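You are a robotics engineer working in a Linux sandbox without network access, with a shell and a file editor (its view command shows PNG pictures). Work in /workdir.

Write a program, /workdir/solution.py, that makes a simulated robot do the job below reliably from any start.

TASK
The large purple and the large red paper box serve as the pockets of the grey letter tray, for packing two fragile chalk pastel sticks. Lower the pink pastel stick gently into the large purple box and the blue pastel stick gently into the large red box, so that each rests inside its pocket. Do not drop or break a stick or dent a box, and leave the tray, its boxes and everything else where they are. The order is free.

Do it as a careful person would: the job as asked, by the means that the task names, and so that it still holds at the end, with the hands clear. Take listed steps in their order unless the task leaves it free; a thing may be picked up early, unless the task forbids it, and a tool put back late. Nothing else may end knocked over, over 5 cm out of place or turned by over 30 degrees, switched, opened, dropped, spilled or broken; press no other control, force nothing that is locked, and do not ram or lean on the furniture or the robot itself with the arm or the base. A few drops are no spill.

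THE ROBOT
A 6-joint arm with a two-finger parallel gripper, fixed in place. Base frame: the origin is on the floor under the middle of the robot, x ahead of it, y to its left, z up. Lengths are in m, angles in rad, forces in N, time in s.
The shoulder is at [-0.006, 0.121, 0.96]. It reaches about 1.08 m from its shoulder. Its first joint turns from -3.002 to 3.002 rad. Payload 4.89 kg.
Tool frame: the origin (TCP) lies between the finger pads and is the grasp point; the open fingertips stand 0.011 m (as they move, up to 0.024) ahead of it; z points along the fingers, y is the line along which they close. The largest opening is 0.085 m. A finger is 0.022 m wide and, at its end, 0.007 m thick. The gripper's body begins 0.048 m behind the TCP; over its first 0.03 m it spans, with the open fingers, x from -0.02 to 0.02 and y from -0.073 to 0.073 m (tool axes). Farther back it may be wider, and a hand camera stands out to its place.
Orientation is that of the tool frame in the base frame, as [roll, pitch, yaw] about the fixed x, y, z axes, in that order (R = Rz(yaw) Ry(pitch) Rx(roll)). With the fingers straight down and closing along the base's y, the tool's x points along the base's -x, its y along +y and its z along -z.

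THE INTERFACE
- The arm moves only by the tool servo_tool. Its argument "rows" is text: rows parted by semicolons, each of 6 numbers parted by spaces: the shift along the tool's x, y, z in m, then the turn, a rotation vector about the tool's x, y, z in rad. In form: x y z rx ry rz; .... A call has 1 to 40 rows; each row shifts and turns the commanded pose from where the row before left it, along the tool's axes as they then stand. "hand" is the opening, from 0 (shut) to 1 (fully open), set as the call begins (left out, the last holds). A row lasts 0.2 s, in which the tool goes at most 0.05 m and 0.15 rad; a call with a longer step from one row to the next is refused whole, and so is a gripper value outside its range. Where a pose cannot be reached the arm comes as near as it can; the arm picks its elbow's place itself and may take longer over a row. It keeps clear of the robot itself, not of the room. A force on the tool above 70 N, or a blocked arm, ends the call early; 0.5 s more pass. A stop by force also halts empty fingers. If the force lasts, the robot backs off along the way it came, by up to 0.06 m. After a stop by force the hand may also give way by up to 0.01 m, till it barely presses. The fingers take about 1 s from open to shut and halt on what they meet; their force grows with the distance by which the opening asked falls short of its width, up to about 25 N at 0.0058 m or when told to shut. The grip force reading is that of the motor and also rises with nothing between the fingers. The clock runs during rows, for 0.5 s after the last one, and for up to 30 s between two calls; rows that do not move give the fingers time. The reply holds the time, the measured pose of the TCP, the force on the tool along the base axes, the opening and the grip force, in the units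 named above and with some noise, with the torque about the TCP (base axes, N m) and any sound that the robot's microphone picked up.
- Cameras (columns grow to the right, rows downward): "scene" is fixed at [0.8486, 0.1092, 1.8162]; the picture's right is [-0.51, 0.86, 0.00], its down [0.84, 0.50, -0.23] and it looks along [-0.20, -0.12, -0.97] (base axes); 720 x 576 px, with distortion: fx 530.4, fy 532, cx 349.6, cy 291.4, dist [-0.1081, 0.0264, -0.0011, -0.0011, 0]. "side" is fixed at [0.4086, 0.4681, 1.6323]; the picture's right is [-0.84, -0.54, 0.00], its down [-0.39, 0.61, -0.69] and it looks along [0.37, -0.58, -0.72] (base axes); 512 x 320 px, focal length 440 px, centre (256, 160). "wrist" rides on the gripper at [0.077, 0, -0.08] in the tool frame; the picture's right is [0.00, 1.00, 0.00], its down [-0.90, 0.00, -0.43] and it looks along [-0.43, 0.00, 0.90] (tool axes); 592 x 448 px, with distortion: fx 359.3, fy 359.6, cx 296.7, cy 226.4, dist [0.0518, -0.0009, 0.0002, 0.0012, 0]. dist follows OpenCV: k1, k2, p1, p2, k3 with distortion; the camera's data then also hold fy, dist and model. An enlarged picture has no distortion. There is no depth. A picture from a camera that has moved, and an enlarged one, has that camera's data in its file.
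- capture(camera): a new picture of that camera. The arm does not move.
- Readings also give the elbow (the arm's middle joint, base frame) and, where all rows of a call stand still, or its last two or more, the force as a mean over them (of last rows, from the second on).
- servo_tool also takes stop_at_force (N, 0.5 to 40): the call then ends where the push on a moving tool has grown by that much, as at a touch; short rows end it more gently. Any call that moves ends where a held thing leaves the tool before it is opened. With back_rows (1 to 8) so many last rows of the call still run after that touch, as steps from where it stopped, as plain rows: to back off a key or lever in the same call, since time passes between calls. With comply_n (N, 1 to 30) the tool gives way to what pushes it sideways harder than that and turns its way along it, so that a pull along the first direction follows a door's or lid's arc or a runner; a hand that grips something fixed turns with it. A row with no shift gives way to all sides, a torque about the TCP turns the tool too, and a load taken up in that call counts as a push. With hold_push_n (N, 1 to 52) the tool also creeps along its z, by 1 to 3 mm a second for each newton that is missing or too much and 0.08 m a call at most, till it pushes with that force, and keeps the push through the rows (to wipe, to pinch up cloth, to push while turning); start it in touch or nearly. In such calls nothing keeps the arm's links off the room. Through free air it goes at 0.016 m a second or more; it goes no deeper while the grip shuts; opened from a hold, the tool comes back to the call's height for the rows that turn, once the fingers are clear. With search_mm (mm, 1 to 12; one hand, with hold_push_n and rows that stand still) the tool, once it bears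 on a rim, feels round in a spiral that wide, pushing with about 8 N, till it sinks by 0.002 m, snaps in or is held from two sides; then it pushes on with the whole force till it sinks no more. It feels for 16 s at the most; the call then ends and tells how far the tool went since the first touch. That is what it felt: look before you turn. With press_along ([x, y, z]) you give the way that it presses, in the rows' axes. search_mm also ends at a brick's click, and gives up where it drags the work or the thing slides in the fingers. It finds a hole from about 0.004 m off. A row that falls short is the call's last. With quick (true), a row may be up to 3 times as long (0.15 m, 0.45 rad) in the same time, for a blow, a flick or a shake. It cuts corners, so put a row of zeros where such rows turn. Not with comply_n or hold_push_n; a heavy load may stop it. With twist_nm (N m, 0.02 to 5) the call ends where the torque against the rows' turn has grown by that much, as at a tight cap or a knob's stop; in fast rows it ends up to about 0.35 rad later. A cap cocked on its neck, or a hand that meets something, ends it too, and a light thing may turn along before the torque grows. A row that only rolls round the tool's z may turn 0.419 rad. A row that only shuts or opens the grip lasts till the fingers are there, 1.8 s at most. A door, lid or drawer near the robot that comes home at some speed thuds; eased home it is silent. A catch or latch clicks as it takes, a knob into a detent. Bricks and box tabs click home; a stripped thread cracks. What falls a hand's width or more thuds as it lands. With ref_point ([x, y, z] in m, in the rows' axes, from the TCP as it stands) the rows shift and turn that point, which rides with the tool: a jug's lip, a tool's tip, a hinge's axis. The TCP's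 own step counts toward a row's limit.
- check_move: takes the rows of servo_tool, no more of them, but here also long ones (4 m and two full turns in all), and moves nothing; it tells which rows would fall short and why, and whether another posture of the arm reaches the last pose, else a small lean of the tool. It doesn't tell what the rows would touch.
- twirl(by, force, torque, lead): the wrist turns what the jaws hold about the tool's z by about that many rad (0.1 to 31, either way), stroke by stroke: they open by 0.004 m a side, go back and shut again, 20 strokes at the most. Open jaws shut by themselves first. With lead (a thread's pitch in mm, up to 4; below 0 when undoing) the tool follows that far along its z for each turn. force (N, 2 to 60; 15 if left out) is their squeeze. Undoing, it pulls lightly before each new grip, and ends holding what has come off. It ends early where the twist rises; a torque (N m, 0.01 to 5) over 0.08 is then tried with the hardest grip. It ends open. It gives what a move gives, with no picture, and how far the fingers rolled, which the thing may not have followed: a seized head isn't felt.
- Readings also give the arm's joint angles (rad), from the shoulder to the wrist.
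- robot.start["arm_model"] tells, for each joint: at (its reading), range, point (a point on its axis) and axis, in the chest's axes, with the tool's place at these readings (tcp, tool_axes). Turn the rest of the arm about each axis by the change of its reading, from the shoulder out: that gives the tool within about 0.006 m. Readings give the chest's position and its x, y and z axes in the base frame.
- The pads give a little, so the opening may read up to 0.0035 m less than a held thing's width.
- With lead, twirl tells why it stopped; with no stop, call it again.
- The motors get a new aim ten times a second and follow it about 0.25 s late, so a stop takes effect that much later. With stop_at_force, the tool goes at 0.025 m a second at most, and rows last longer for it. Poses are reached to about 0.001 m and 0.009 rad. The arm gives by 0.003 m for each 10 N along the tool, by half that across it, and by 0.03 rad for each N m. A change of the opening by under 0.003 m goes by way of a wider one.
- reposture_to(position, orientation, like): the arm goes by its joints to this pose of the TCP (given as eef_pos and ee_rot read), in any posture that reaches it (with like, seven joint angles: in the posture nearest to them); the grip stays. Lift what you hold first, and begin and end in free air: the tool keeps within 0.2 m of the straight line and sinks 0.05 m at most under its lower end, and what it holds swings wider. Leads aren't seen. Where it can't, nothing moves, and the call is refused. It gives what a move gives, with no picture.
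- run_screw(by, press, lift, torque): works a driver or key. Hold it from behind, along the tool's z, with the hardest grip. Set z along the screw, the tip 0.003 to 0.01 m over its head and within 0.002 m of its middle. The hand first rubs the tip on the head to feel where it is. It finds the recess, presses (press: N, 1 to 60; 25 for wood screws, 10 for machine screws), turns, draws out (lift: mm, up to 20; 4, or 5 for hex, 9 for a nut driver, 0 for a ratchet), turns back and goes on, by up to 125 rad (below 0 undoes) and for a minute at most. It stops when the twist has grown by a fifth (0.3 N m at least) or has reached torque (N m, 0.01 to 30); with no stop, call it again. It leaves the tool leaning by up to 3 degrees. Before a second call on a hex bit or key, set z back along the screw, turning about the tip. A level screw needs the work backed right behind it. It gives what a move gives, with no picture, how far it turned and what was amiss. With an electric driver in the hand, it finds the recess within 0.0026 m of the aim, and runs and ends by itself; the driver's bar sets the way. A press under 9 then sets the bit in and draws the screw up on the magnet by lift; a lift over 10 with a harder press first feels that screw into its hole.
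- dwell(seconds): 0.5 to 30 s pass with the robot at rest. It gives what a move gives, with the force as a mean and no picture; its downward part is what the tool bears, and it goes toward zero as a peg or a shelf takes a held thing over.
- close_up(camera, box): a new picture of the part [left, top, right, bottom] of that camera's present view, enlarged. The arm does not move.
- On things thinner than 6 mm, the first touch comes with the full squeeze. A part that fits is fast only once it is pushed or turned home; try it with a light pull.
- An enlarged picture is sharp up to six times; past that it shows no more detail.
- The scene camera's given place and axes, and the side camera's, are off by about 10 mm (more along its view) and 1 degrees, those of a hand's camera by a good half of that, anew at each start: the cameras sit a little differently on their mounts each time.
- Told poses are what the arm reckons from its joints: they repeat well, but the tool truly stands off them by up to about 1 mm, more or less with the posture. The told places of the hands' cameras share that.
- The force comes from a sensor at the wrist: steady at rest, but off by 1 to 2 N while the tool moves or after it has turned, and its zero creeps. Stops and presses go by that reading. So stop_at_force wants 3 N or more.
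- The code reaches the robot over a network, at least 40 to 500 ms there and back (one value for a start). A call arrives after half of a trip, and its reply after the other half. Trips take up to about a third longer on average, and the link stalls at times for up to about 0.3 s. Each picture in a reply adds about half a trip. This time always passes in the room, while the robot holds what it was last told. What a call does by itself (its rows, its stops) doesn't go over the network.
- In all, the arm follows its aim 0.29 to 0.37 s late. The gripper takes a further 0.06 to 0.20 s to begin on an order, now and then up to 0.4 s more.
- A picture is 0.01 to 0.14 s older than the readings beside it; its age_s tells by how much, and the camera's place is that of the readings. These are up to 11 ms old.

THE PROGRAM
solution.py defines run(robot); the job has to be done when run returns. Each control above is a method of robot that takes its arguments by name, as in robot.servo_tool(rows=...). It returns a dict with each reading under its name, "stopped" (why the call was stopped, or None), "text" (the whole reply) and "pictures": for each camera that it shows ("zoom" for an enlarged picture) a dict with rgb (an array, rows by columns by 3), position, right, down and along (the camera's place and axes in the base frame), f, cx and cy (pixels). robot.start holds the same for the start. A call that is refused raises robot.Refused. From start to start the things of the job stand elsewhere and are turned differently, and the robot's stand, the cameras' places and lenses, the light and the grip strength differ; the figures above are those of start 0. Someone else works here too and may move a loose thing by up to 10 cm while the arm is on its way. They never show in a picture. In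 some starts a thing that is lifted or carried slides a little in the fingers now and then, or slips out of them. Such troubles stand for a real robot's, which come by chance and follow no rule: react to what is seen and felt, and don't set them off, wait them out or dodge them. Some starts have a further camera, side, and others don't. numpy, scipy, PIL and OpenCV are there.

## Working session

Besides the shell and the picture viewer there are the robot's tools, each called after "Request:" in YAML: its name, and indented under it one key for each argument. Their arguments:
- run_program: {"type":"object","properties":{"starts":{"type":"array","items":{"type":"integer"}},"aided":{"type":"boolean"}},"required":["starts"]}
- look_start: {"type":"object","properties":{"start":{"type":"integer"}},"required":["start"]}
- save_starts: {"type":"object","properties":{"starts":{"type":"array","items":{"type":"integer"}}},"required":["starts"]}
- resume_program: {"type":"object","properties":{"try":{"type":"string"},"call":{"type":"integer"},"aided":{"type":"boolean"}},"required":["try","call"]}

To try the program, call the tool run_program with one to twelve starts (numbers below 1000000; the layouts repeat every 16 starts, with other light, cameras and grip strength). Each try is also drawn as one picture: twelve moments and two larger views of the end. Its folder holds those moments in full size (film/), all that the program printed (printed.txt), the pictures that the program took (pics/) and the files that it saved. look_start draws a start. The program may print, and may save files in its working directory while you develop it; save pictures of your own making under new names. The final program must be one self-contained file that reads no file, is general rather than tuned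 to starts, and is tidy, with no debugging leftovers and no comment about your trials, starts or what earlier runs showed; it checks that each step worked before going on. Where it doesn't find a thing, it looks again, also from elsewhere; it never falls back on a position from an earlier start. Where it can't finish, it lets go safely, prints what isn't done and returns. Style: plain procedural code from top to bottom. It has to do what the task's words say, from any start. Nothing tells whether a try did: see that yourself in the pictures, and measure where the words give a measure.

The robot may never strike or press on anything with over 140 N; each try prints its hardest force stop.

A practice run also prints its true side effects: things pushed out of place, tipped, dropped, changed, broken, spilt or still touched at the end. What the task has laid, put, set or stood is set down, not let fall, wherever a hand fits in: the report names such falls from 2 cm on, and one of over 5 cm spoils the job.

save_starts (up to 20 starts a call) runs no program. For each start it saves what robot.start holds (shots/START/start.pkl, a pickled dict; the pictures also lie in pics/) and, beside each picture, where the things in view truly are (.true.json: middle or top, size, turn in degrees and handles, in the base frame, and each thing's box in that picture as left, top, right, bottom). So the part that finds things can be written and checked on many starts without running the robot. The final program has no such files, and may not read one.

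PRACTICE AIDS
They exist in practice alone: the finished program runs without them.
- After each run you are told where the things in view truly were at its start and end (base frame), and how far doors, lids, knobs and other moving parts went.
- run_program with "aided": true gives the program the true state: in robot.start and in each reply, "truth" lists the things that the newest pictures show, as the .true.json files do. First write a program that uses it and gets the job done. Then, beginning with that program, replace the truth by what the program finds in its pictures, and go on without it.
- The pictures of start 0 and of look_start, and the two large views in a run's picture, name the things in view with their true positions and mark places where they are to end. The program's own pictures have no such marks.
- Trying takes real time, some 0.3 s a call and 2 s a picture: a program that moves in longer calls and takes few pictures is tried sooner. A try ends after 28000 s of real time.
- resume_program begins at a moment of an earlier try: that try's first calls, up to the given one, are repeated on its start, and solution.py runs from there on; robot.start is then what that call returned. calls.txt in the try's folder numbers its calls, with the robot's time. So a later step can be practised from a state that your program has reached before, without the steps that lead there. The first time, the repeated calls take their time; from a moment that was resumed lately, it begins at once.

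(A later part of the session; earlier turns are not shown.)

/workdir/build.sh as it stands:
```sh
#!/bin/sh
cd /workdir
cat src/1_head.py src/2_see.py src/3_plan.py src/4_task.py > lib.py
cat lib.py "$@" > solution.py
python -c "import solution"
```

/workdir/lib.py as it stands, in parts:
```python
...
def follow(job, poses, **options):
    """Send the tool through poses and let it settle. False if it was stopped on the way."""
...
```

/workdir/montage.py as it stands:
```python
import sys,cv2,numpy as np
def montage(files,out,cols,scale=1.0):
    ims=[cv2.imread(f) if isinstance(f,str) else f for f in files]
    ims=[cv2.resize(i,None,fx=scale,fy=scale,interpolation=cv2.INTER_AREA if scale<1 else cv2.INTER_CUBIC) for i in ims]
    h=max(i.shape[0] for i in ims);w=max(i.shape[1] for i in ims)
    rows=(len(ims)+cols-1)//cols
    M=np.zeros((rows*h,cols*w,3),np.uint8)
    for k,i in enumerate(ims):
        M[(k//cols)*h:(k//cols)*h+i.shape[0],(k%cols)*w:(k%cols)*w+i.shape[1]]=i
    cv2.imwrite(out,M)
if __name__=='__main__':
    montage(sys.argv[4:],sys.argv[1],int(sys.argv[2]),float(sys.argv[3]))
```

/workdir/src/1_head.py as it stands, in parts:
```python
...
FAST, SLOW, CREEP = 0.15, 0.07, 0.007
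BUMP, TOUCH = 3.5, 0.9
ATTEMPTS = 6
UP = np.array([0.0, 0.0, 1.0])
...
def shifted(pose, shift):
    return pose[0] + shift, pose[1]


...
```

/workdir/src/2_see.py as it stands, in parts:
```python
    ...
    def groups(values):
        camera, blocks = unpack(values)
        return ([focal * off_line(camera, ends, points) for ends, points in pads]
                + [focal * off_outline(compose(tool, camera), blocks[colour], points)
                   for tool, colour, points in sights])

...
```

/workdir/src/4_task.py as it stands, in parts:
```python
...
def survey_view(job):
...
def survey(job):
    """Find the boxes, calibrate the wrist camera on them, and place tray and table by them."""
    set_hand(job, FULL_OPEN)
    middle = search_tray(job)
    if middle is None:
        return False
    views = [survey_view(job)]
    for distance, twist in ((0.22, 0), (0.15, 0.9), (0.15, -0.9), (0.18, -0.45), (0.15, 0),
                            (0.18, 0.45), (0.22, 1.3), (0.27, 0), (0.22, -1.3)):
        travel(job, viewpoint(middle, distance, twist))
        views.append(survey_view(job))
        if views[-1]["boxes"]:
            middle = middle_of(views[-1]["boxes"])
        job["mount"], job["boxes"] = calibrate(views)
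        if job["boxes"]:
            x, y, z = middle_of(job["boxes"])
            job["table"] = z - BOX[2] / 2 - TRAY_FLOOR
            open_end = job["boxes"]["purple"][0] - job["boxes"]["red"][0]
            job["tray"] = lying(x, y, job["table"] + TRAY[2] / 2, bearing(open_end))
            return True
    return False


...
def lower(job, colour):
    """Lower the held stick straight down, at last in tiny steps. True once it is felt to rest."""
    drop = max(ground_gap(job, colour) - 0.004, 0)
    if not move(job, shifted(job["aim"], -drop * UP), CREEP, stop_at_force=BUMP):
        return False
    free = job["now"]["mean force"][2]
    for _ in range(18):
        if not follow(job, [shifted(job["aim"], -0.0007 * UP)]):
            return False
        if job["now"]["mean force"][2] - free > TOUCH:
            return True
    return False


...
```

View /workdir/runs/011_start106/film.png

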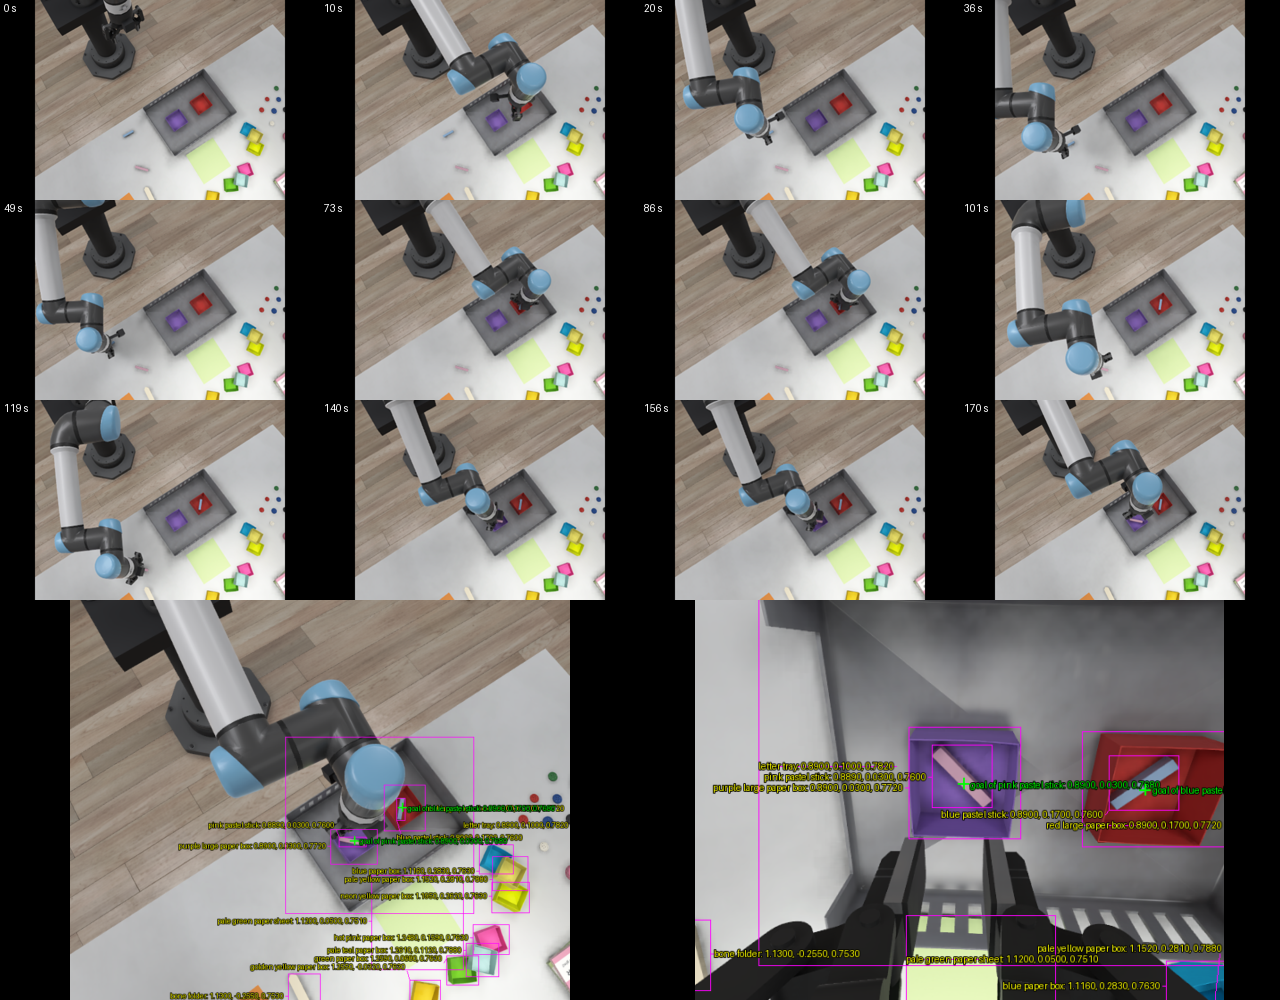

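```bash
cd /workdir && python - <<'E'
s=open('src/4_task.py').read()
s=s.replace('''    views = [survey_view(job)]
''','''    views = [dict(survey_view(job), boxes=None)]  # from afar it only serves to show the pads
''')
s=s.replace('''    free = job["now"]["mean force"][2]
    for _ in range(18):
        if not follow(job, [shifted(job["aim"], -0.0007 * UP)]):
            return False
        if job["now"]["mean force"][2] - free > TOUCH:
            return True
''','''    free = []
    for _ in range(18):
        free.append(job["now"]["mean force"][2])
        if not follow(job, [shifted(job["aim"], -0.0007 * UP)]):
            return False
        if job["now"]["mean force"][2] - np.median(free) > TOUCH:
            return True
''')
open('src/4_task.py','w').write(s)
E
sed -i 's/^BUMP, TOUCH = 3.5, 0.9$/BUMP, TOUCH = 3.5, 1.0/' src/1_head.py
./build.sh src/9_dev.py
cat > sumt.py <<'E'
import sys,re,glob
for d in sorted(sum([glob.glob(a) for a in sys.argv[1:]],[])):
    T=open(d+'/trace.txt').read().split('\n');o=[];calls=[]
    for l in T:
        m=re.match(r'  #(\d+) t([\d.]+) n(\d+) (.*?) p\[(.*?)\] F(\[.*?\]|None) w([\d.]+) f([-\d.]+) (.*)',l)
        if m:
            calls.append(m)
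            if m[9].strip(): o.append('#%s %s'%(m[1],m[9].strip()[:60]))
        elif l.startswith('calibrate'): o.append('c' if 'None' in l else 'C')
        elif l.startswith('straddle') and 'False' in l: o.append('miss')
        elif l.startswith('inspect') and 'False' in l: o.append('NOTSEEN')
        elif l.startswith('pick') and 'True' in l: o.append('| %s f%s'%(l.split()[1],calls[-1][8]))
        elif l.startswith('find_held'):
            m=re.search(r'<(\S+) \S+ (\S+) \S+ t(\S+)',l);o.append('h(%s,%s,%s)'%m.groups() if m else 'hNONE')
        elif l.startswith('lower'):
            o.append('low%s z%.1f F%s'%('' if 'True' in l else 'FAIL',float(calls[-1][5].split(',')[2])*1e3-755,calls[-1][6].split(',')[-1].strip(' ]')))
        elif l.startswith('lay_aside'): o.append('ASIDE')
        elif l.startswith('route') and 'None' in l: o.append('NOROUTE')
        elif l.startswith('ranked') and '[0:' in l: o.append('NOPLAN')
        elif l.startswith('find_box') and 'None' in l: o.append('nobox')
    print(d[5:],' '.join(o))
E
```

```text
(no output)
```

Request:
run_program:
  starts: [101,102,103,104,105,107,108,109,110,111,112,113]

```text
start 101: the program ran to its end; ended at 147 s after 74 calls; force stops 0; side effects: none; picture: runs/012_start101/film.png
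truly, at the start (base frame, m): pink pastel stick middle [0.929, -0.249, 0.755], turned 150.0 degrees; purple large paper box middle [0.89, 0.03, 0.772], turned -90.0 degrees; blue pastel stick middle [0.815, -0.154, 0.755], turned 141.0 degrees; red large paper box middle [0.89, 0.17, 0.772], turned -90.0 degrees
truly, at the end (base frame, m): pink pastel stick middle [0.889, 0.031, 0.76], turned 135.0 degrees; purple large paper box middle [0.89, 0.03, 0.772], turned -90.0 degrees; blue pastel stick middle [0.89, 0.17, 0.76], turned 180.0 degrees; red large paper box middle [0.89, 0.17, 0.772], turned -90.0 degrees; letter tray middle [0.89, 0.1, 0.782], turned 0.0 degrees; pale green paper sheet middle [1.12, 0.05, 0.751], its own corners [[1.048, 0.128, 0.752], [1.042, -0.022, 0.754], [1.191, -0.028, 0.75], [1.198, 0.121, 0.75]], 100% lying open; blue paper box middle [1.116, 0.283, 0.763], turned -64.0 degrees; pale yellow paper box middle [1.152, 0.281, 0.788], turned -65.0 degrees; bone folder middle [1.13, -0.255, 0.753], turned -6.0 degrees; pale teal paper box middle [1.261, 0.112, 0.788], turned -48.0 degrees; golden yellow paper box middle [1.255, -0.033, 0.763], turned -135.0 degrees; green paper box middle [1.259, 0.067, 0.763], turned -121.0 degrees; neon yellow paper box middle [1.196, 0.262, 0.763], turned -62.0 degrees; hot pink paper box middle [1.248, 0.159, 0.763], turned -107.0 degrees
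Done: the blue stick lies in the red box.
Done: the pink stick lies in the purple box.

start 102: the program ran to its end; ended at 197 s after 82 calls; force stops 0; side effects: none; picture: runs/012_start102/film.png
truly, at the start (base frame, m): pink pastel stick middle [0.705, 0.576, 0.755], turned -124.0 degrees; purple large paper box middle [0.396, 0.58, 0.772], turned -45.0 degrees; blue pastel stick middle [0.617, 0.472, 0.755], turned 130.0 degrees; red large paper box middle [0.297, 0.679, 0.772], turned -45.0 degrees; letter tray middle [0.346, 0.629, 0.782], turned 45.0 degrees
truly, at the end (base frame, m): pink pastel stick middle [0.396, 0.578, 0.76], turned -90.0 degrees; purple large paper box middle [0.396, 0.58, 0.772], turned -45.0 degrees; blue pastel stick middle [0.295, 0.679, 0.76], turned 180.0 degrees; red large paper box middle [0.297, 0.679, 0.772], turned -45.0 degrees; letter tray middle [0.346, 0.629, 0.782], turned 45.0 degrees; pale green paper sheet middle [0.544, 0.756, 0.751], its own corners [[0.438, 0.761, 0.752], [0.539, 0.651, 0.754], [0.65, 0.752, 0.75], [0.548, 0.862, 0.75]], 100% lying open; blue paper box middle [0.377, 0.919, 0.763], turned -19.0 degrees; pale yellow paper box middle [0.403, 0.943, 0.788], turned -20.0 degrees; bone folder middle [0.767, 0.548, 0.753], turned 39.0 degrees; pale teal paper box middle [0.6, 0.9, 0.788], turned -3.0 degrees; golden yellow paper box middle [0.698, 0.794, 0.763], turned -90.0 degrees; green paper box middle [0.63, 0.867, 0.763], turned -76.0 degrees; neon yellow paper box middle [0.448, 0.96, 0.763], turned -17.0 degrees; hot pink paper box middle [0.557, 0.925, 0.763], turned -62.0 degrees
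truly, parts that move: ink pad lid turns from 0 (shut) to 180 (open) degrees: 180 at the start, 180 to 180 on the way, 180 at the end
Done: the blue stick lies in the red box.
Done: the pink stick lies in the purple box.

start 103: the program ran to its end; ended at 158 s after 75 calls; force stops 0; side effects: none; picture: runs/012_start103/film.png
truly, at the start (base frame, m): pink pastel stick middle [0.86, -0.244, 0.755], turned -58.0 degrees; purple large paper box middle [0.94, -0.02, 0.772], turned -90.0 degrees; blue pastel stick middle [0.851, -0.313, 0.755], turned 88.0 degrees; red large paper box middle [0.94, 0.12, 0.772], turned -90.0 degrees
truly, at the end (base frame, m): pink pastel stick middle [0.94, -0.019, 0.76], turned -45.0 degrees; purple large paper box middle [0.94, -0.02, 0.772], turned -90.0 degrees; blue pastel stick middle [0.939, 0.121, 0.76], turned 135.0 degrees; red large paper box middle [0.94, 0.12, 0.772], turned -90.0 degrees; letter tray middle [0.94, 0.05, 0.782], turned 0.0 degrees; pale green paper sheet middle [1.17, 0.0, 0.751], its own corners [[1.098, 0.078, 0.752], [1.092, -0.072, 0.754], [1.241, -0.078, 0.75], [1.248, 0.071, 0.75]], 100% lying open; blue paper box middle [1.166, 0.233, 0.763], turned -64.0 degrees; pale yellow paper box middle [1.202, 0.231, 0.788], turned -65.0 degrees; bone folder middle [1.18, -0.305, 0.753], turned -6.0 degrees; pale teal paper box middle [1.311, 0.062, 0.788], turned -48.0 degrees; golden yellow paper box middle [1.305, -0.083, 0.763], turned -135.0 degrees; green paper box middle [1.309, 0.017, 0.763], turned -121.0 degrees; neon yellow paper box middle [1.246, 0.212, 0.763], turned -62.0 degrees; hot pink paper box middle [1.298, 0.109, 0.763], turned -107.0 degrees
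Done: the blue stick lies in the red box.
Done: the pink stick lies in the purple box.

start 104: the program ran to its end; ended at 172 s after 83 calls; force stops 0; side effects: none; picture: runs/012_start104/film.png
truly, at the start (base frame, m): pink pastel stick middle [0.754, 0.508, 0.755], turned 168.0 degrees; purple large paper box middle [0.467, 0.509, 0.772], turned -45.0 degrees; blue pastel stick middle [0.737, 0.438, 0.755], turned 0.0 degrees; red large paper box middle [0.368, 0.608, 0.772], turned -45.0 degrees; letter tray middle [0.417, 0.559, 0.782], turned 45.0 degrees; pale green paper sheet middle [0.615, 0.686, 0.751], its own corners [[0.509, 0.69, 0.752], [0.61, 0.58, 0.754], [0.721, 0.681, 0.75], [0.619, 0.792, 0.75]], 100% lying open; blue paper box middle [0.448, 0.848, 0.763], turned -19.0 degrees; pale yellow paper box middle [0.474, 0.872, 0.788], turned -20.0 degrees
truly, at the end (base frame, m): pink pastel stick middle [0.465, 0.509, 0.76], turned 180.0 degrees; purple large paper box middle [0.467, 0.509, 0.772], turned -45.0 degrees; blue pastel stick middle [0.367, 0.607, 0.76], turned 45.0 degrees; red large paper box middle [0.368, 0.608, 0.772], turned -45.0 degrees; letter tray middle [0.417, 0.559, 0.782], turned 45.0 degrees; pale green paper sheet middle [0.615, 0.686, 0.751], its own corners [[0.509, 0.69, 0.752], [0.61, 0.58, 0.754], [0.721, 0.681, 0.75], [0.619, 0.792, 0.75]], 100% lying open; blue paper box middle [0.448, 0.848, 0.763], turned -19.0 degrees; pale yellow paper box middle [0.474, 0.872, 0.788], turned -20.0 degrees; bone folder middle [0.838, 0.477, 0.753], turned 39.0 degrees; pale teal paper box middle [0.671, 0.829, 0.788], turned -3.0 degrees; golden yellow paper box middle [0.769, 0.723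, 0.763], turned -90.0 degrees; green paper box middle [0.701, 0.796, 0.763], turned -76.0 degrees; neon yellow paper box middle [0.519, 0.889, 0.763], turned -17.0 degrees; hot pink paper box middle [0.628, 0.854, 0.763], turned -62.0 degrees
truly, parts that move: ink pad lid turns from 0 (shut) to 180 (open) degrees: 180 at the start, 180 to 180 on the way, 180 at the end
Done: the blue stick lies in the red box.
Done: the pink stick lies in the purple box.

start 105: the program ran to its end; ended at 170 s after 83 calls; force stops 0; side effects: none; picture: runs/012_start105/film.png
truly, at the start (base frame, m): pink pastel stick middle [0.901, -0.353, 0.755], turned -68.0 degrees; purple large paper box middle [0.89, 0.08, 0.772], turned -90.0 degrees; blue pastel stick middle [0.879, -0.242, 0.755], turned -58.0 degrees; red large paper box middle [0.89, 0.22, 0.772], turned -90.0 degrees; letter tray middle [0.89, 0.15, 0.782], turned 0.0 degrees
truly, at the end (base frame, m): pink pastel stick middle [0.889, 0.081, 0.76], turned -45.0 degrees; purple large paper box middle [0.89, 0.08, 0.772], turned -90.0 degrees; blue pastel stick middle [0.888, 0.222, 0.76], turned -45.0 degrees; red large paper box middle [0.89, 0.22, 0.772], turned -90.0 degrees; letter tray middle [0.89, 0.15, 0.782], turned 0.0 degrees; pale green paper sheet middle [1.12, 0.1, 0.751], its own corners [[1.048, 0.178, 0.752], [1.042, 0.028, 0.754], [1.191, 0.022, 0.75], [1.198, 0.172, 0.75]], 100% lying open; blue paper box middle [1.116, 0.333, 0.763], turned -64.0 degrees; pale yellow paper box middle [1.152, 0.331, 0.788], turned -65.0 degrees; bone folder middle [1.13, -0.205, 0.753], turned -6.0 degrees; pale teal paper box middle [1.261, 0.162, 0.788], turned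 -48.0 degrees; golden yellow paper box middle [1.255, 0.018, 0.763], turned -135.0 degrees; green paper box middle [1.259, 0.118, 0.763], turned -121.0 degrees; neon yellow paper box middle [1.195, 0.312, 0.763], turned -62.0 degrees; hot pink paper box middle [1.248, 0.209, 0.763], turned -107.0 degrees
truly, parts that move: ink pad lid turns from 0 (shut) to 180 (open) degrees: 180 at the start, 180 to 180 on the way, 180 at the end
Done: the blue stick lies in the red box.
Done: the pink stick lies in the purple box.

start 107: the program ran to its end; ended at 187 s after 80 calls; force stops 0; side effects: none; picture: runs/012_start107/film.png
truly, at the start (base frame, m): pink pastel stick middle [1.014, -0.066, 0.755], turned -151.0 degrees; purple large paper box middle [0.84, 0.08, 0.772], turned -90.0 degrees; blue pastel stick middle [0.831, -0.152, 0.755], turned -127.0 degrees; red large paper box middle [0.84, 0.22, 0.772], turned -90.0 degrees
truly, at the end (base frame, m): pink pastel stick middle [0.841, 0.082, 0.76], turned -135.0 degrees; purple large paper box middle [0.84, 0.08, 0.772], turned -90.0 degrees; blue pastel stick middle [0.84, 0.219, 0.76], turned -90.0 degrees; red large paper box middle [0.84, 0.22, 0.772], turned -90.0 degrees; letter tray middle [0.84, 0.15, 0.782], turned 0.0 degrees; pale green paper sheet middle [1.07, 0.1, 0.751], its own corners [[0.998, 0.178, 0.752], [0.992, 0.028, 0.754], [1.141, 0.022, 0.75], [1.148, 0.172, 0.75]], 100% lying open; blue paper box middle [1.066, 0.333, 0.763], turned -64.0 degrees; pale yellow paper box middle [1.102, 0.331, 0.788], turned -65.0 degrees; bone folder middle [1.08, -0.205, 0.753], turned -6.0 degrees; pale teal paper box middle [1.211, 0.162, 0.788], turned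 -48.0 degrees; golden yellow paper box middle [1.205, 0.018, 0.763], turned -135.0 degrees; green paper box middle [1.209, 0.118, 0.763], turned -121.0 degrees; neon yellow paper box middle [1.145, 0.312, 0.763], turned -62.0 degrees; hot pink paper box middle [1.198, 0.209, 0.763], turned -107.0 degrees
Done: the blue stick lies in the red box.
Done: the pink stick lies in the purple box.

start 108: the program ran to its end; ended at 169 s after 75 calls; force stops 0; side effects: none; picture: runs/012_start108/film.png
truly, at the start (base frame, m): pink pastel stick middle [0.92, -0.297, 0.755], turned 10.0 degrees; purple large paper box middle [0.89, 0.03, 0.772], turned -90.0 degrees; blue pastel stick middle [0.798, -0.339, 0.755], turned -30.0 degrees; red large paper box middle [0.89, 0.17, 0.772], turned -90.0 degrees
truly, at the end (base frame, m): pink pastel stick middle [0.889, 0.029, 0.76], turned 45.0 degrees; purple large paper box middle [0.89, 0.03, 0.772], turned -90.0 degrees; blue pastel stick middle [0.889, 0.17, 0.76], turned 0.0 degrees; red large paper box middle [0.89, 0.17, 0.772], turned -90.0 degrees; letter tray middle [0.89, 0.1, 0.782], turned 0.0 degrees; pale green paper sheet middle [1.12, 0.05, 0.751], its own corners [[1.048, 0.128, 0.752], [1.042, -0.022, 0.754], [1.191, -0.028, 0.75], [1.198, 0.121, 0.75]], 100% lying open; blue paper box middle [1.116, 0.283, 0.763], turned -64.0 degrees; pale yellow paper box middle [1.152, 0.281, 0.788], turned -65.0 degrees; bone folder middle [1.13, -0.255, 0.753], turned -6.0 degrees; pale teal paper box middle [1.261, 0.112, 0.788], turned -48.0 degrees; golden yellow paper box middle [1.255, -0.033, 0.763], turned -135.0 degrees; green paper box middle [1.259, 0.067, 0.763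], turned -121.0 degrees; neon yellow paper box middle [1.196, 0.262, 0.763], turned -62.0 degrees; hot pink paper box middle [1.248, 0.159, 0.763], turned -107.0 degrees
Done: the blue stick lies in the red box.
Done: the pink stick lies in the purple box.

start 109: the program ran to its end; ended at 194 s after 89 calls; force stops 0; side effects: none; picture: runs/012_start109/film.png
truly, at the start (base frame, m): pink pastel stick middle [0.711, -0.225, 0.755], turned 87.0 degrees; purple large paper box middle [0.84, 0.03, 0.772], turned -90.0 degrees; blue pastel stick middle [0.851, -0.212, 0.755], turned -174.0 degrees; red large paper box middle [0.84, 0.17, 0.772], turned -90.0 degrees; letter tray middle [0.84, 0.1, 0.782], turned 0.0 degrees
truly, at the end (base frame, m): pink pastel stick middle [0.839, 0.031, 0.76], turned 135.0 degrees; purple large paper box middle [0.84, 0.03, 0.772], turned -90.0 degrees; blue pastel stick middle [0.84, 0.17, 0.76], turned -135.0 degrees; red large paper box middle [0.84, 0.17, 0.772], turned -90.0 degrees; letter tray middle [0.84, 0.1, 0.782], turned 0.0 degrees; pale green paper sheet middle [1.07, 0.05, 0.751], its own corners [[0.998, 0.128, 0.752], [0.992, -0.022, 0.754], [1.141, -0.028, 0.75], [1.148, 0.122, 0.75]], 100% lying open; blue paper box middle [1.066, 0.283, 0.763], turned -64.0 degrees; pale yellow paper box middle [1.102, 0.281, 0.788], turned -65.0 degrees; bone folder middle [1.08, -0.255, 0.753], turned -6.0 degrees; pale teal paper box middle [1.211, 0.112, 0.788], turned -48.0 degrees; golden yellow paper box middle [1.205, -0.032, 0.763], turned -135.0 degrees; green paper box middle [1.209, 0.068, 0.763], turned -121.0 degrees; neon yellow paper box middle [1.145, 0.262, 0.763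], turned -62.0 degrees; hot pink paper box middle [1.198, 0.159, 0.763], turned -107.0 degrees
Done: the blue stick lies in the red box.
Done: the pink stick lies in the purple box.

start 110: the program ran to its end; ended at 163 s after 84 calls; force stops 0; side effects: none; picture: runs/012_start110/film.png
truly, at the start (base frame, m): pink pastel stick middle [0.674, 0.586, 0.755], turned 163.0 degrees; purple large paper box middle [0.466, 0.509, 0.772], turned -45.0 degrees; blue pastel stick middle [0.761, 0.488, 0.755], turned 42.0 degrees; red large paper box middle [0.367, 0.608, 0.772], turned -45.0 degrees
truly, at the end (base frame, m): pink pastel stick middle [0.465, 0.509, 0.76], turned -180.0 degrees; purple large paper box middle [0.466, 0.509, 0.772], turned -45.0 degrees; blue pastel stick middle [0.366, 0.608, 0.76], turned 45.0 degrees; red large paper box middle [0.367, 0.608, 0.772], turned -45.0 degrees; letter tray middle [0.417, 0.559, 0.782], turned 45.0 degrees; pale green paper sheet middle [0.615, 0.686, 0.751], its own corners [[0.509, 0.69, 0.752], [0.61, 0.58, 0.754], [0.721, 0.681, 0.75], [0.619, 0.792, 0.75]], 100% lying open; blue paper box middle [0.447, 0.848, 0.763], turned -19.0 degrees; pale yellow paper box middle [0.474, 0.872, 0.788], turned -20.0 degrees; bone folder middle [0.838, 0.478, 0.753], turned 39.0 degrees; pale teal paper box middle [0.67, 0.829, 0.788], turned -3.0 degrees; golden yellow paper box middle [0.769, 0.724, 0.763], turned -90.0 degrees; green paper box middle [0.7, 0.797, 0.763], turned -76.0 degrees; neon yellow paper box middle [0.518, 0.889, 0.763], turned -17.0 degrees; hot pink paper box middle [0.628, 0.854, 0.763], turned -62.0 degrees
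truly, parts that move: ink pad lid turns from 0 (shut) to 180 (open) degrees: 180 at the start, 180 to 180 on the way, 180 at the end
Done: the blue stick lies in the red box.
Done: the pink stick lies in the purple box.

start 111: the program ran to its end; ended at 168 s after 76 calls; force stops 0; side effects: none; picture: runs/012_start111/film.png
truly, at the start (base frame, m): pink pastel stick middle [0.819, -0.298, 0.755], turned -45.0 degrees; purple large paper box middle [0.94, -0.02, 0.772], turned -90.0 degrees; blue pastel stick middle [0.93, -0.307, 0.755], turned 121.0 degrees; red large paper box middle [0.94, 0.12, 0.772], turned -90.0 degrees
truly, at the end (base frame, m): pink pastel stick middle [0.939, -0.019, 0.76], turned -45.0 degrees; purple large paper box middle [0.94, -0.02, 0.772], turned -90.0 degrees; blue pastel stick middle [0.939, 0.121, 0.76], turned 135.0 degrees; red large paper box middle [0.94, 0.12, 0.772], turned -90.0 degrees; letter tray middle [0.94, 0.05, 0.782], turned 0.0 degrees; pale green paper sheet middle [1.17, 0.0, 0.751], its own corners [[1.098, 0.078, 0.752], [1.092, -0.072, 0.754], [1.241, -0.078, 0.75], [1.248, 0.072, 0.75]], 100% lying open; blue paper box middle [1.166, 0.233, 0.763], turned -64.0 degrees; pale yellow paper box middle [1.202, 0.231, 0.788], turned -65.0 degrees; bone folder middle [1.18, -0.305, 0.753], turned -6.0 degrees; pale teal paper box middle [1.311, 0.062, 0.788], turned -48.0 degrees; golden yellow paper box middle [1.305, -0.082, 0.763], turned -135.0 degrees; green paper box middle [1.309, 0.018, 0.763], turned -121.0 degrees; neon yellow paper box middle [1.245, 0.212, 0.763], turned -62.0 degrees; hot pink paper box middle [1.298, 0.109, 0.763], turned -107.0 degrees
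Done: the blue stick lies in the red box.
Done: the pink stick lies in the purple box.

start 112: the program ran to its end; ended at 160 s after 77 calls; force stops 0; side effects: none; picture: runs/012_start112/film.png
truly, at the start (base frame, m): pink pastel stick middle [0.785, -0.14, 0.755], turned 0.0 degrees; purple large paper box middle [0.89, 0.03, 0.772], turned -90.0 degrees; blue pastel stick middle [0.809, -0.399, 0.755], turned 142.0 degrees; red large paper box middle [0.89, 0.17, 0.772], turned -90.0 degrees
truly, at the end (base frame, m): pink pastel stick middle [0.89, 0.03, 0.76], turned 44.0 degrees; purple large paper box middle [0.89, 0.03, 0.772], turned -90.0 degrees; blue pastel stick middle [0.889, 0.17, 0.76], turned 180.0 degrees; red large paper box middle [0.89, 0.17, 0.772], turned -90.0 degrees; letter tray middle [0.89, 0.1, 0.782], turned 0.0 degrees; pale green paper sheet middle [1.12, 0.05, 0.751], its own corners [[1.048, 0.128, 0.752], [1.042, -0.022, 0.754], [1.191, -0.028, 0.75], [1.198, 0.122, 0.75]], 100% lying open; blue paper box middle [1.116, 0.283, 0.763], turned -64.0 degrees; pale yellow paper box middle [1.152, 0.281, 0.788], turned -65.0 degrees; bone folder middle [1.13, -0.255, 0.753], turned -6.0 degrees; pale teal paper box middle [1.261, 0.112, 0.788], turned -48.0 degrees; golden yellow paper box middle [1.255, -0.032, 0.763], turned -135.0 degrees; green paper box middle [1.259, 0.068, 0.763], turned -121.0 degrees; neon yellow paper box middle [1.195, 0.262, 0.763], turned -62.0 degrees; hot pink paper box middle [1.248, 0.159, 0.763], turned -107.0 degrees
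Done: the blue stick lies in the red box.
Done: the pink stick lies in the purple box.

start 113: the program ran to its end; ended at 163 s after 76 calls; force stops 0; side effects: none; picture: runs/012_start113/film.png
truly, at the start (base frame, m): pink pastel stick middle [0.889, -0.241, 0.755], turned -121.0 degrees; purple large paper box middle [0.94, 0.03, 0.772], turned -90.0 degrees; blue pastel stick middle [0.959, -0.154, 0.755], turned 37.0 degrees; red large paper box middle [0.94, 0.17, 0.772], turned -90.0 degrees
truly, at the end (base frame, m): pink pastel stick middle [0.939, 0.029, 0.76], turned -135.0 degrees; purple large paper box middle [0.94, 0.03, 0.772], turned -90.0 degrees; blue pastel stick middle [0.939, 0.169, 0.76], turned 45.0 degrees; red large paper box middle [0.94, 0.17, 0.772], turned -90.0 degrees; letter tray middle [0.94, 0.1, 0.782], turned 0.0 degrees; pale green paper sheet middle [1.17, 0.05, 0.751], its own corners [[1.098, 0.128, 0.752], [1.092, -0.022, 0.754], [1.241, -0.028, 0.75], [1.248, 0.121, 0.75]], 100% lying open; blue paper box middle [1.166, 0.283, 0.763], turned -64.0 degrees; pale yellow paper box middle [1.202, 0.281, 0.788], turned -65.0 degrees; bone folder middle [1.18, -0.255, 0.753], turned -6.0 degrees; pale teal paper box middle [1.311, 0.112, 0.788], turned -48.0 degrees; golden yellow paper box middle [1.305, -0.033, 0.763], turned -135.0 degrees; green paper box middle [1.309, 0.067, 0.763], turned -121.0 degrees; neon yellow paper box middle [1.246, 0.262, 0.763], turned -62.0 degrees; hot pink paper box middle [1.298, 0.159, 0.763], turned -107.0 degrees
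Done: the blue stick lies in the red box.
Done: the pink stick lies in the purple box.
```

```bash
cd /workdir && python sumt.py 'runs/012*'
```

```text
012_start101 c c C | blue f16.1 h(-0.4,23.2,-0.9) h(-1.2,24.1,-0.4) low z28.1 F1.88 | pink f15.3 h(-0.9,23.7,-6.2) h(-1.5,24.5,-5.4) low z28.2 F1.23
012_start102 c c C | blue f6.2 h(-0.8,23.9,-0.7) h(-1.8,25.3,0.6) low z28.4 F3.07 | pink f14.0 h(-0.8,23.4,-0.3) h(-1.6,24.6,0.8) low z27.8 F1.98
012_start103 c c C | blue f22.5 h(-0.6,23.5,-1.0) h(-1.4,24.7,0.2) low z27.3 F1.78 | pink f23.0 h(-0.6,22.7,-0.6) h(-1.1,23.4,0.0) low z26.9 F2.16
012_start104 c c C | blue f6.3 h(0.3,21.7,-1.5) h(-0.5,23.0,-0.0) low z26.3 F2.77 miss | pink f7.0 h(-0.9,23.4,-0.3) h(-1.2,23.9,0.3) low z27.1 F2.39
012_start105 c c C miss | blue f7.9 h(-1.0,23.2,-6.7) h(-2.0,24.5,-5.9) low z26.5 F2.71 | pink f8.4 h(-0.4,23.8,-6.5) h(-0.9,24.6,-5.7) low z27.0 F2.19
012_start107 c c C | blue f7.4 h(-0.9,22.7,-0.6) h(-1.4,23.5,0.2) low z27.0 F2.14 | pink f8.1 h(-0.7,26.6,-17.7) h(-1.2,27.5,-17.1) low z29.5 F2.3
012_start108 c c C | blue f23.1 h(-0.8,22.1,-1.2) h(-1.5,23.1,-0.3) low z26.3 F2.22 | pink f24.1 h(-0.1,24.0,-6.6) h(-0.6,24.6,-6.0) low z28.7 F2.37
012_start109 c c C | blue f10.2 h(-0.6,22.9,-1.5) h(-1.1,23.7,-0.7) low z27.1 F2.33 miss miss | pink f9.8 h(-0.7,23.5,-0.6) h(-1.5,24.8,0.4) low z27.4 F2.47
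012_start110 c c C miss | blue f12.2 h(-1.0,25.4,-12.4) h(-1.6,26.2,-11.9) low z28.6 F2.68 | pink f5.7 h(-0.4,22.6,-1.1) h(-1.3,24.0,0.5) low z26.5 F1.42
012_start111 c c C | blue f5.7 h(-0.3,24.4,-6.7) h(-1.2,25.5,-6.2) low z28.2 F1.65 | pink f5.2 h(-0.6,23.3,-0.7) h(-1.1,24.1,-0.1) low z26.9 F2.23
012_start112 c c C | blue f7.5 h(-0.4,22.8,-1.6) h(-1.5,24.1,-0.8) low z27.6 F1.69 | pink f7.0 h(-0.7,22.7,-1.1) h(-1.3,23.4,-0.4) low z27.8 F2.89
012_start113 c c C | blue f9.8 h(-0.5,24.5,-6.6) h(-1.4,25.6,-6.2) low z29.4 F2.61 | pink f9.3 h(0.0,23.1,-0.7) h(-0.3,23.6,-0.1) low z27.6 F2.67
```

```bash
cd /workdir && awk '/^pack blue/{f=1} f' runs/012_start109/trace.txt | grep -v -E '^(inspect|locate|in_pocket)' | cut -c1-170 | head -48; ls runs/012_start109/pics | head -40 | tr '\n' ' '
```

```text
pack blue -> True (1.1s)
  #41 t90.4 n17 {'hand': 0.271} p[0.688, -0.2242, 0.9205] F[-0.74, 1.4, 0.96] w0.0235 f0.0  
  #42 cap wrist 
look  -> {pink:<711.0 -225.1 755.4 y87.2 t0.0 r0.0>} (0.1s)
ranked pink -> [400: <711.0 -225.1 777.2 y87.2 t0.0 r-0.0>..<703.1 -252.4 782.2 y-81.5 t-38.7 r-13.8>] (0.4s)
  #43 t95.6 n18 {'hand': 0.271} p[0.7109, -0.225, 0.8771] F[-1.78, 2.95, 2.37] w0.0235 f0.0  
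  #44 cap wrist 
look  -> {pink:<711.2 -224.8 755.4 y86.7 t0.0 r0.0>} (0.1s)
  #45 t99.0 n11  p[0.711, -0.2249, 0.8224] F[-1.46, 2.95, 1.79] w0.0235 f0.1  
  #46 cap wrist 
look  -> {pink:<711.0 -224.9 755.4 y86.5 t0.0 r0.0>} (0.1s)
  #47 t101.6 n7  p[0.7111, -0.2248, 0.7953] F[-1.9, 2.62, 2.06] w0.0235 f0.0  
  #48 cap wrist 
look  -> {} (0.1s)
straddle pink -> False (0.2s)
pick pink -> False (0.6s)
  #49 t105.7 n14  p[0.7111, -0.2244, 0.8701] F[-1.59, 2.83, 1.56] w0.0235 f0.0  
  #50 t110.1 n18 {'hand': 0.271} p[0.6938, -0.2189, 0.92] F[-0.72, 1.48, 0.44] w0.0235 f0.1  
  #51 cap wrist 
look  -> {pink:<781.6 -265.2 755.4 y86.9 t-0.0 r0.0>} (0.1s)
ranked pink -> [448: <781.6 -265.2 777.2 y86.9 t-0.0 r0.0>..<773.6 -292.5 782.2 y-81.7 t-38.7 r-13.8>] (0.4s)
  #52 t115.4 n18 {'hand': 0.271} p[0.7813, -0.2651, 0.8771] F[-1.76, 2.86, 1.83] w0.0235 f0.0  
  #53 cap wrist 
look  -> {pink:<781.0 -277.3 755.4 y87.5 t0.0 r0.0>} (0.1s)
straddle pink -> False (0.1s)
pick pink -> False (0.5s)
  #54 t120.2 n18 {'hand': 0.271} p[0.7636, -0.2714, 0.9201] F[-0.74, 1.81, 0.64] w0.0235 f0.0  
  #55 cap wrist 
look  -> {pink:<780.8 -277.9 755.4 y87.7 t-0.0 r0.0>} (0.1s)
ranked pink -> [446: <780.8 -277.9 777.5 y87.7 t-0.0 r0.0>..<773.3 -305.5 781.7 y-81.0 t-38.7 r-13.8>] (0.4s)
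  #56 t125.2 n17 {'hand': 0.2} p[0.7806, -0.2778, 0.8776] F[-1.68, 2.86, 1.74] w0.0175 f0.1  
  #57 cap wrist 
look  -> {pink:<781.2 -277.5 755.4 y87.5 t0.0 r0.0>} (0.1s)
  #58 t128.6 n11  p[0.7812, -0.2776, 0.8222] F[-1.69, 2.87, 2.09] w0.0175 f0.1  
  #59 cap wrist 
look  -> {pink:<781.0 -277.0 755.4 y87.3 t0.0 r0.0>} (0.1s)
  #60 t131.2 n7  p[0.7815, -0.277, 0.7955] F[-1.56, 3.14, 2.17] w0.0175 f0.1  
  #61 cap wrist 
look  -> {pink:<781.2 -276.9 755.4 y87.5 t0.0 r0.0>} (0.1s)
  #62 t133.2 n4  p[0.7814, -0.2769, 0.7903] F[-1.49, 3.06, 2.07] w0.0175 f0.0  
  #63 t138.5 n22 {'stop_at_force': 3.5} p[0.7809, -0.277, 0.7775] F[-0.16, -0.15, 0.05] w0.0175 f0.1  
straddle pink -> True (0.2s)
  #64 t140.4 n4 {'hand': 0.092} p[0.7809, -0.277, 0.7776] F[-0.24, -0.07, 0.13] w0.0100 f10.0  
  #65 t143.2 n10  p[0.7812, -0.2772, 0.8078] F[-0.05, -0.1, -0.45] w0.0100 f9.8  
pick pink -> True (0.6s)
  #66 cap wrist 
find_held_stick pink -> <-0.7 -0.0 23.5 y0.0 t-0.6 r0.0> (0.0s)
ranked pink -> [93: <839.5 30.6 783.9 y135.2 t-0.6 r0.0>..<850.4 19.7 785.6 y-44.8 t-4.0 r0.0>] (0.1s)
000_scene.json 000_scene.png 000_side.json 000_side.png 000_wrist.json 000_wrist.png 002_scene.json 002_scene.png 003_wrist.json 003_wrist.png 005_wrist.json 005_wrist.png 008_wrist.json 008_wrist.png 011_wrist.json 011_wrist.png 014_wrist.json 014_wrist.png 016_wrist.json 016_wrist.png 019_wrist.json 019_wrist.png 021_wrist.json 021_wrist.png 027_wrist.json 027_wrist.png 031_wrist.json 031_wrist.png 052_wrist.json 052_wrist.png 054_wrist.json 054_wrist.png 057_wrist.json 057_wrist.png 059_wrist.json 059_wrist.png 062_wrist.json 062_wrist.png 066_wrist.json 066_wrist.png 
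```

```bash
cd /workdir && cat > shw.py <<'E'
import sys,pickle,numpy as np,cv2
from montage import montage
L=pickle.load(open(sys.argv[1]+'/log.pkl','rb'))
ns=[int(a) for a in sys.argv[4:]]
ims=[]
for n,c,p,j in L:
    if n in ns:
        im=np.uint8(p['rgb'])[...,::-1].copy();cv2.putText(im,str(n),(5,25),0,0.8,(0,255,0),2);ims.append(im)
montage(ims,'view/shw.png',int(sys.argv[2]),float(sys.argv[3]))
E
python shw.py runs/012_start109 4 0.6 46 48 51 53
```

```text
(no output)
```

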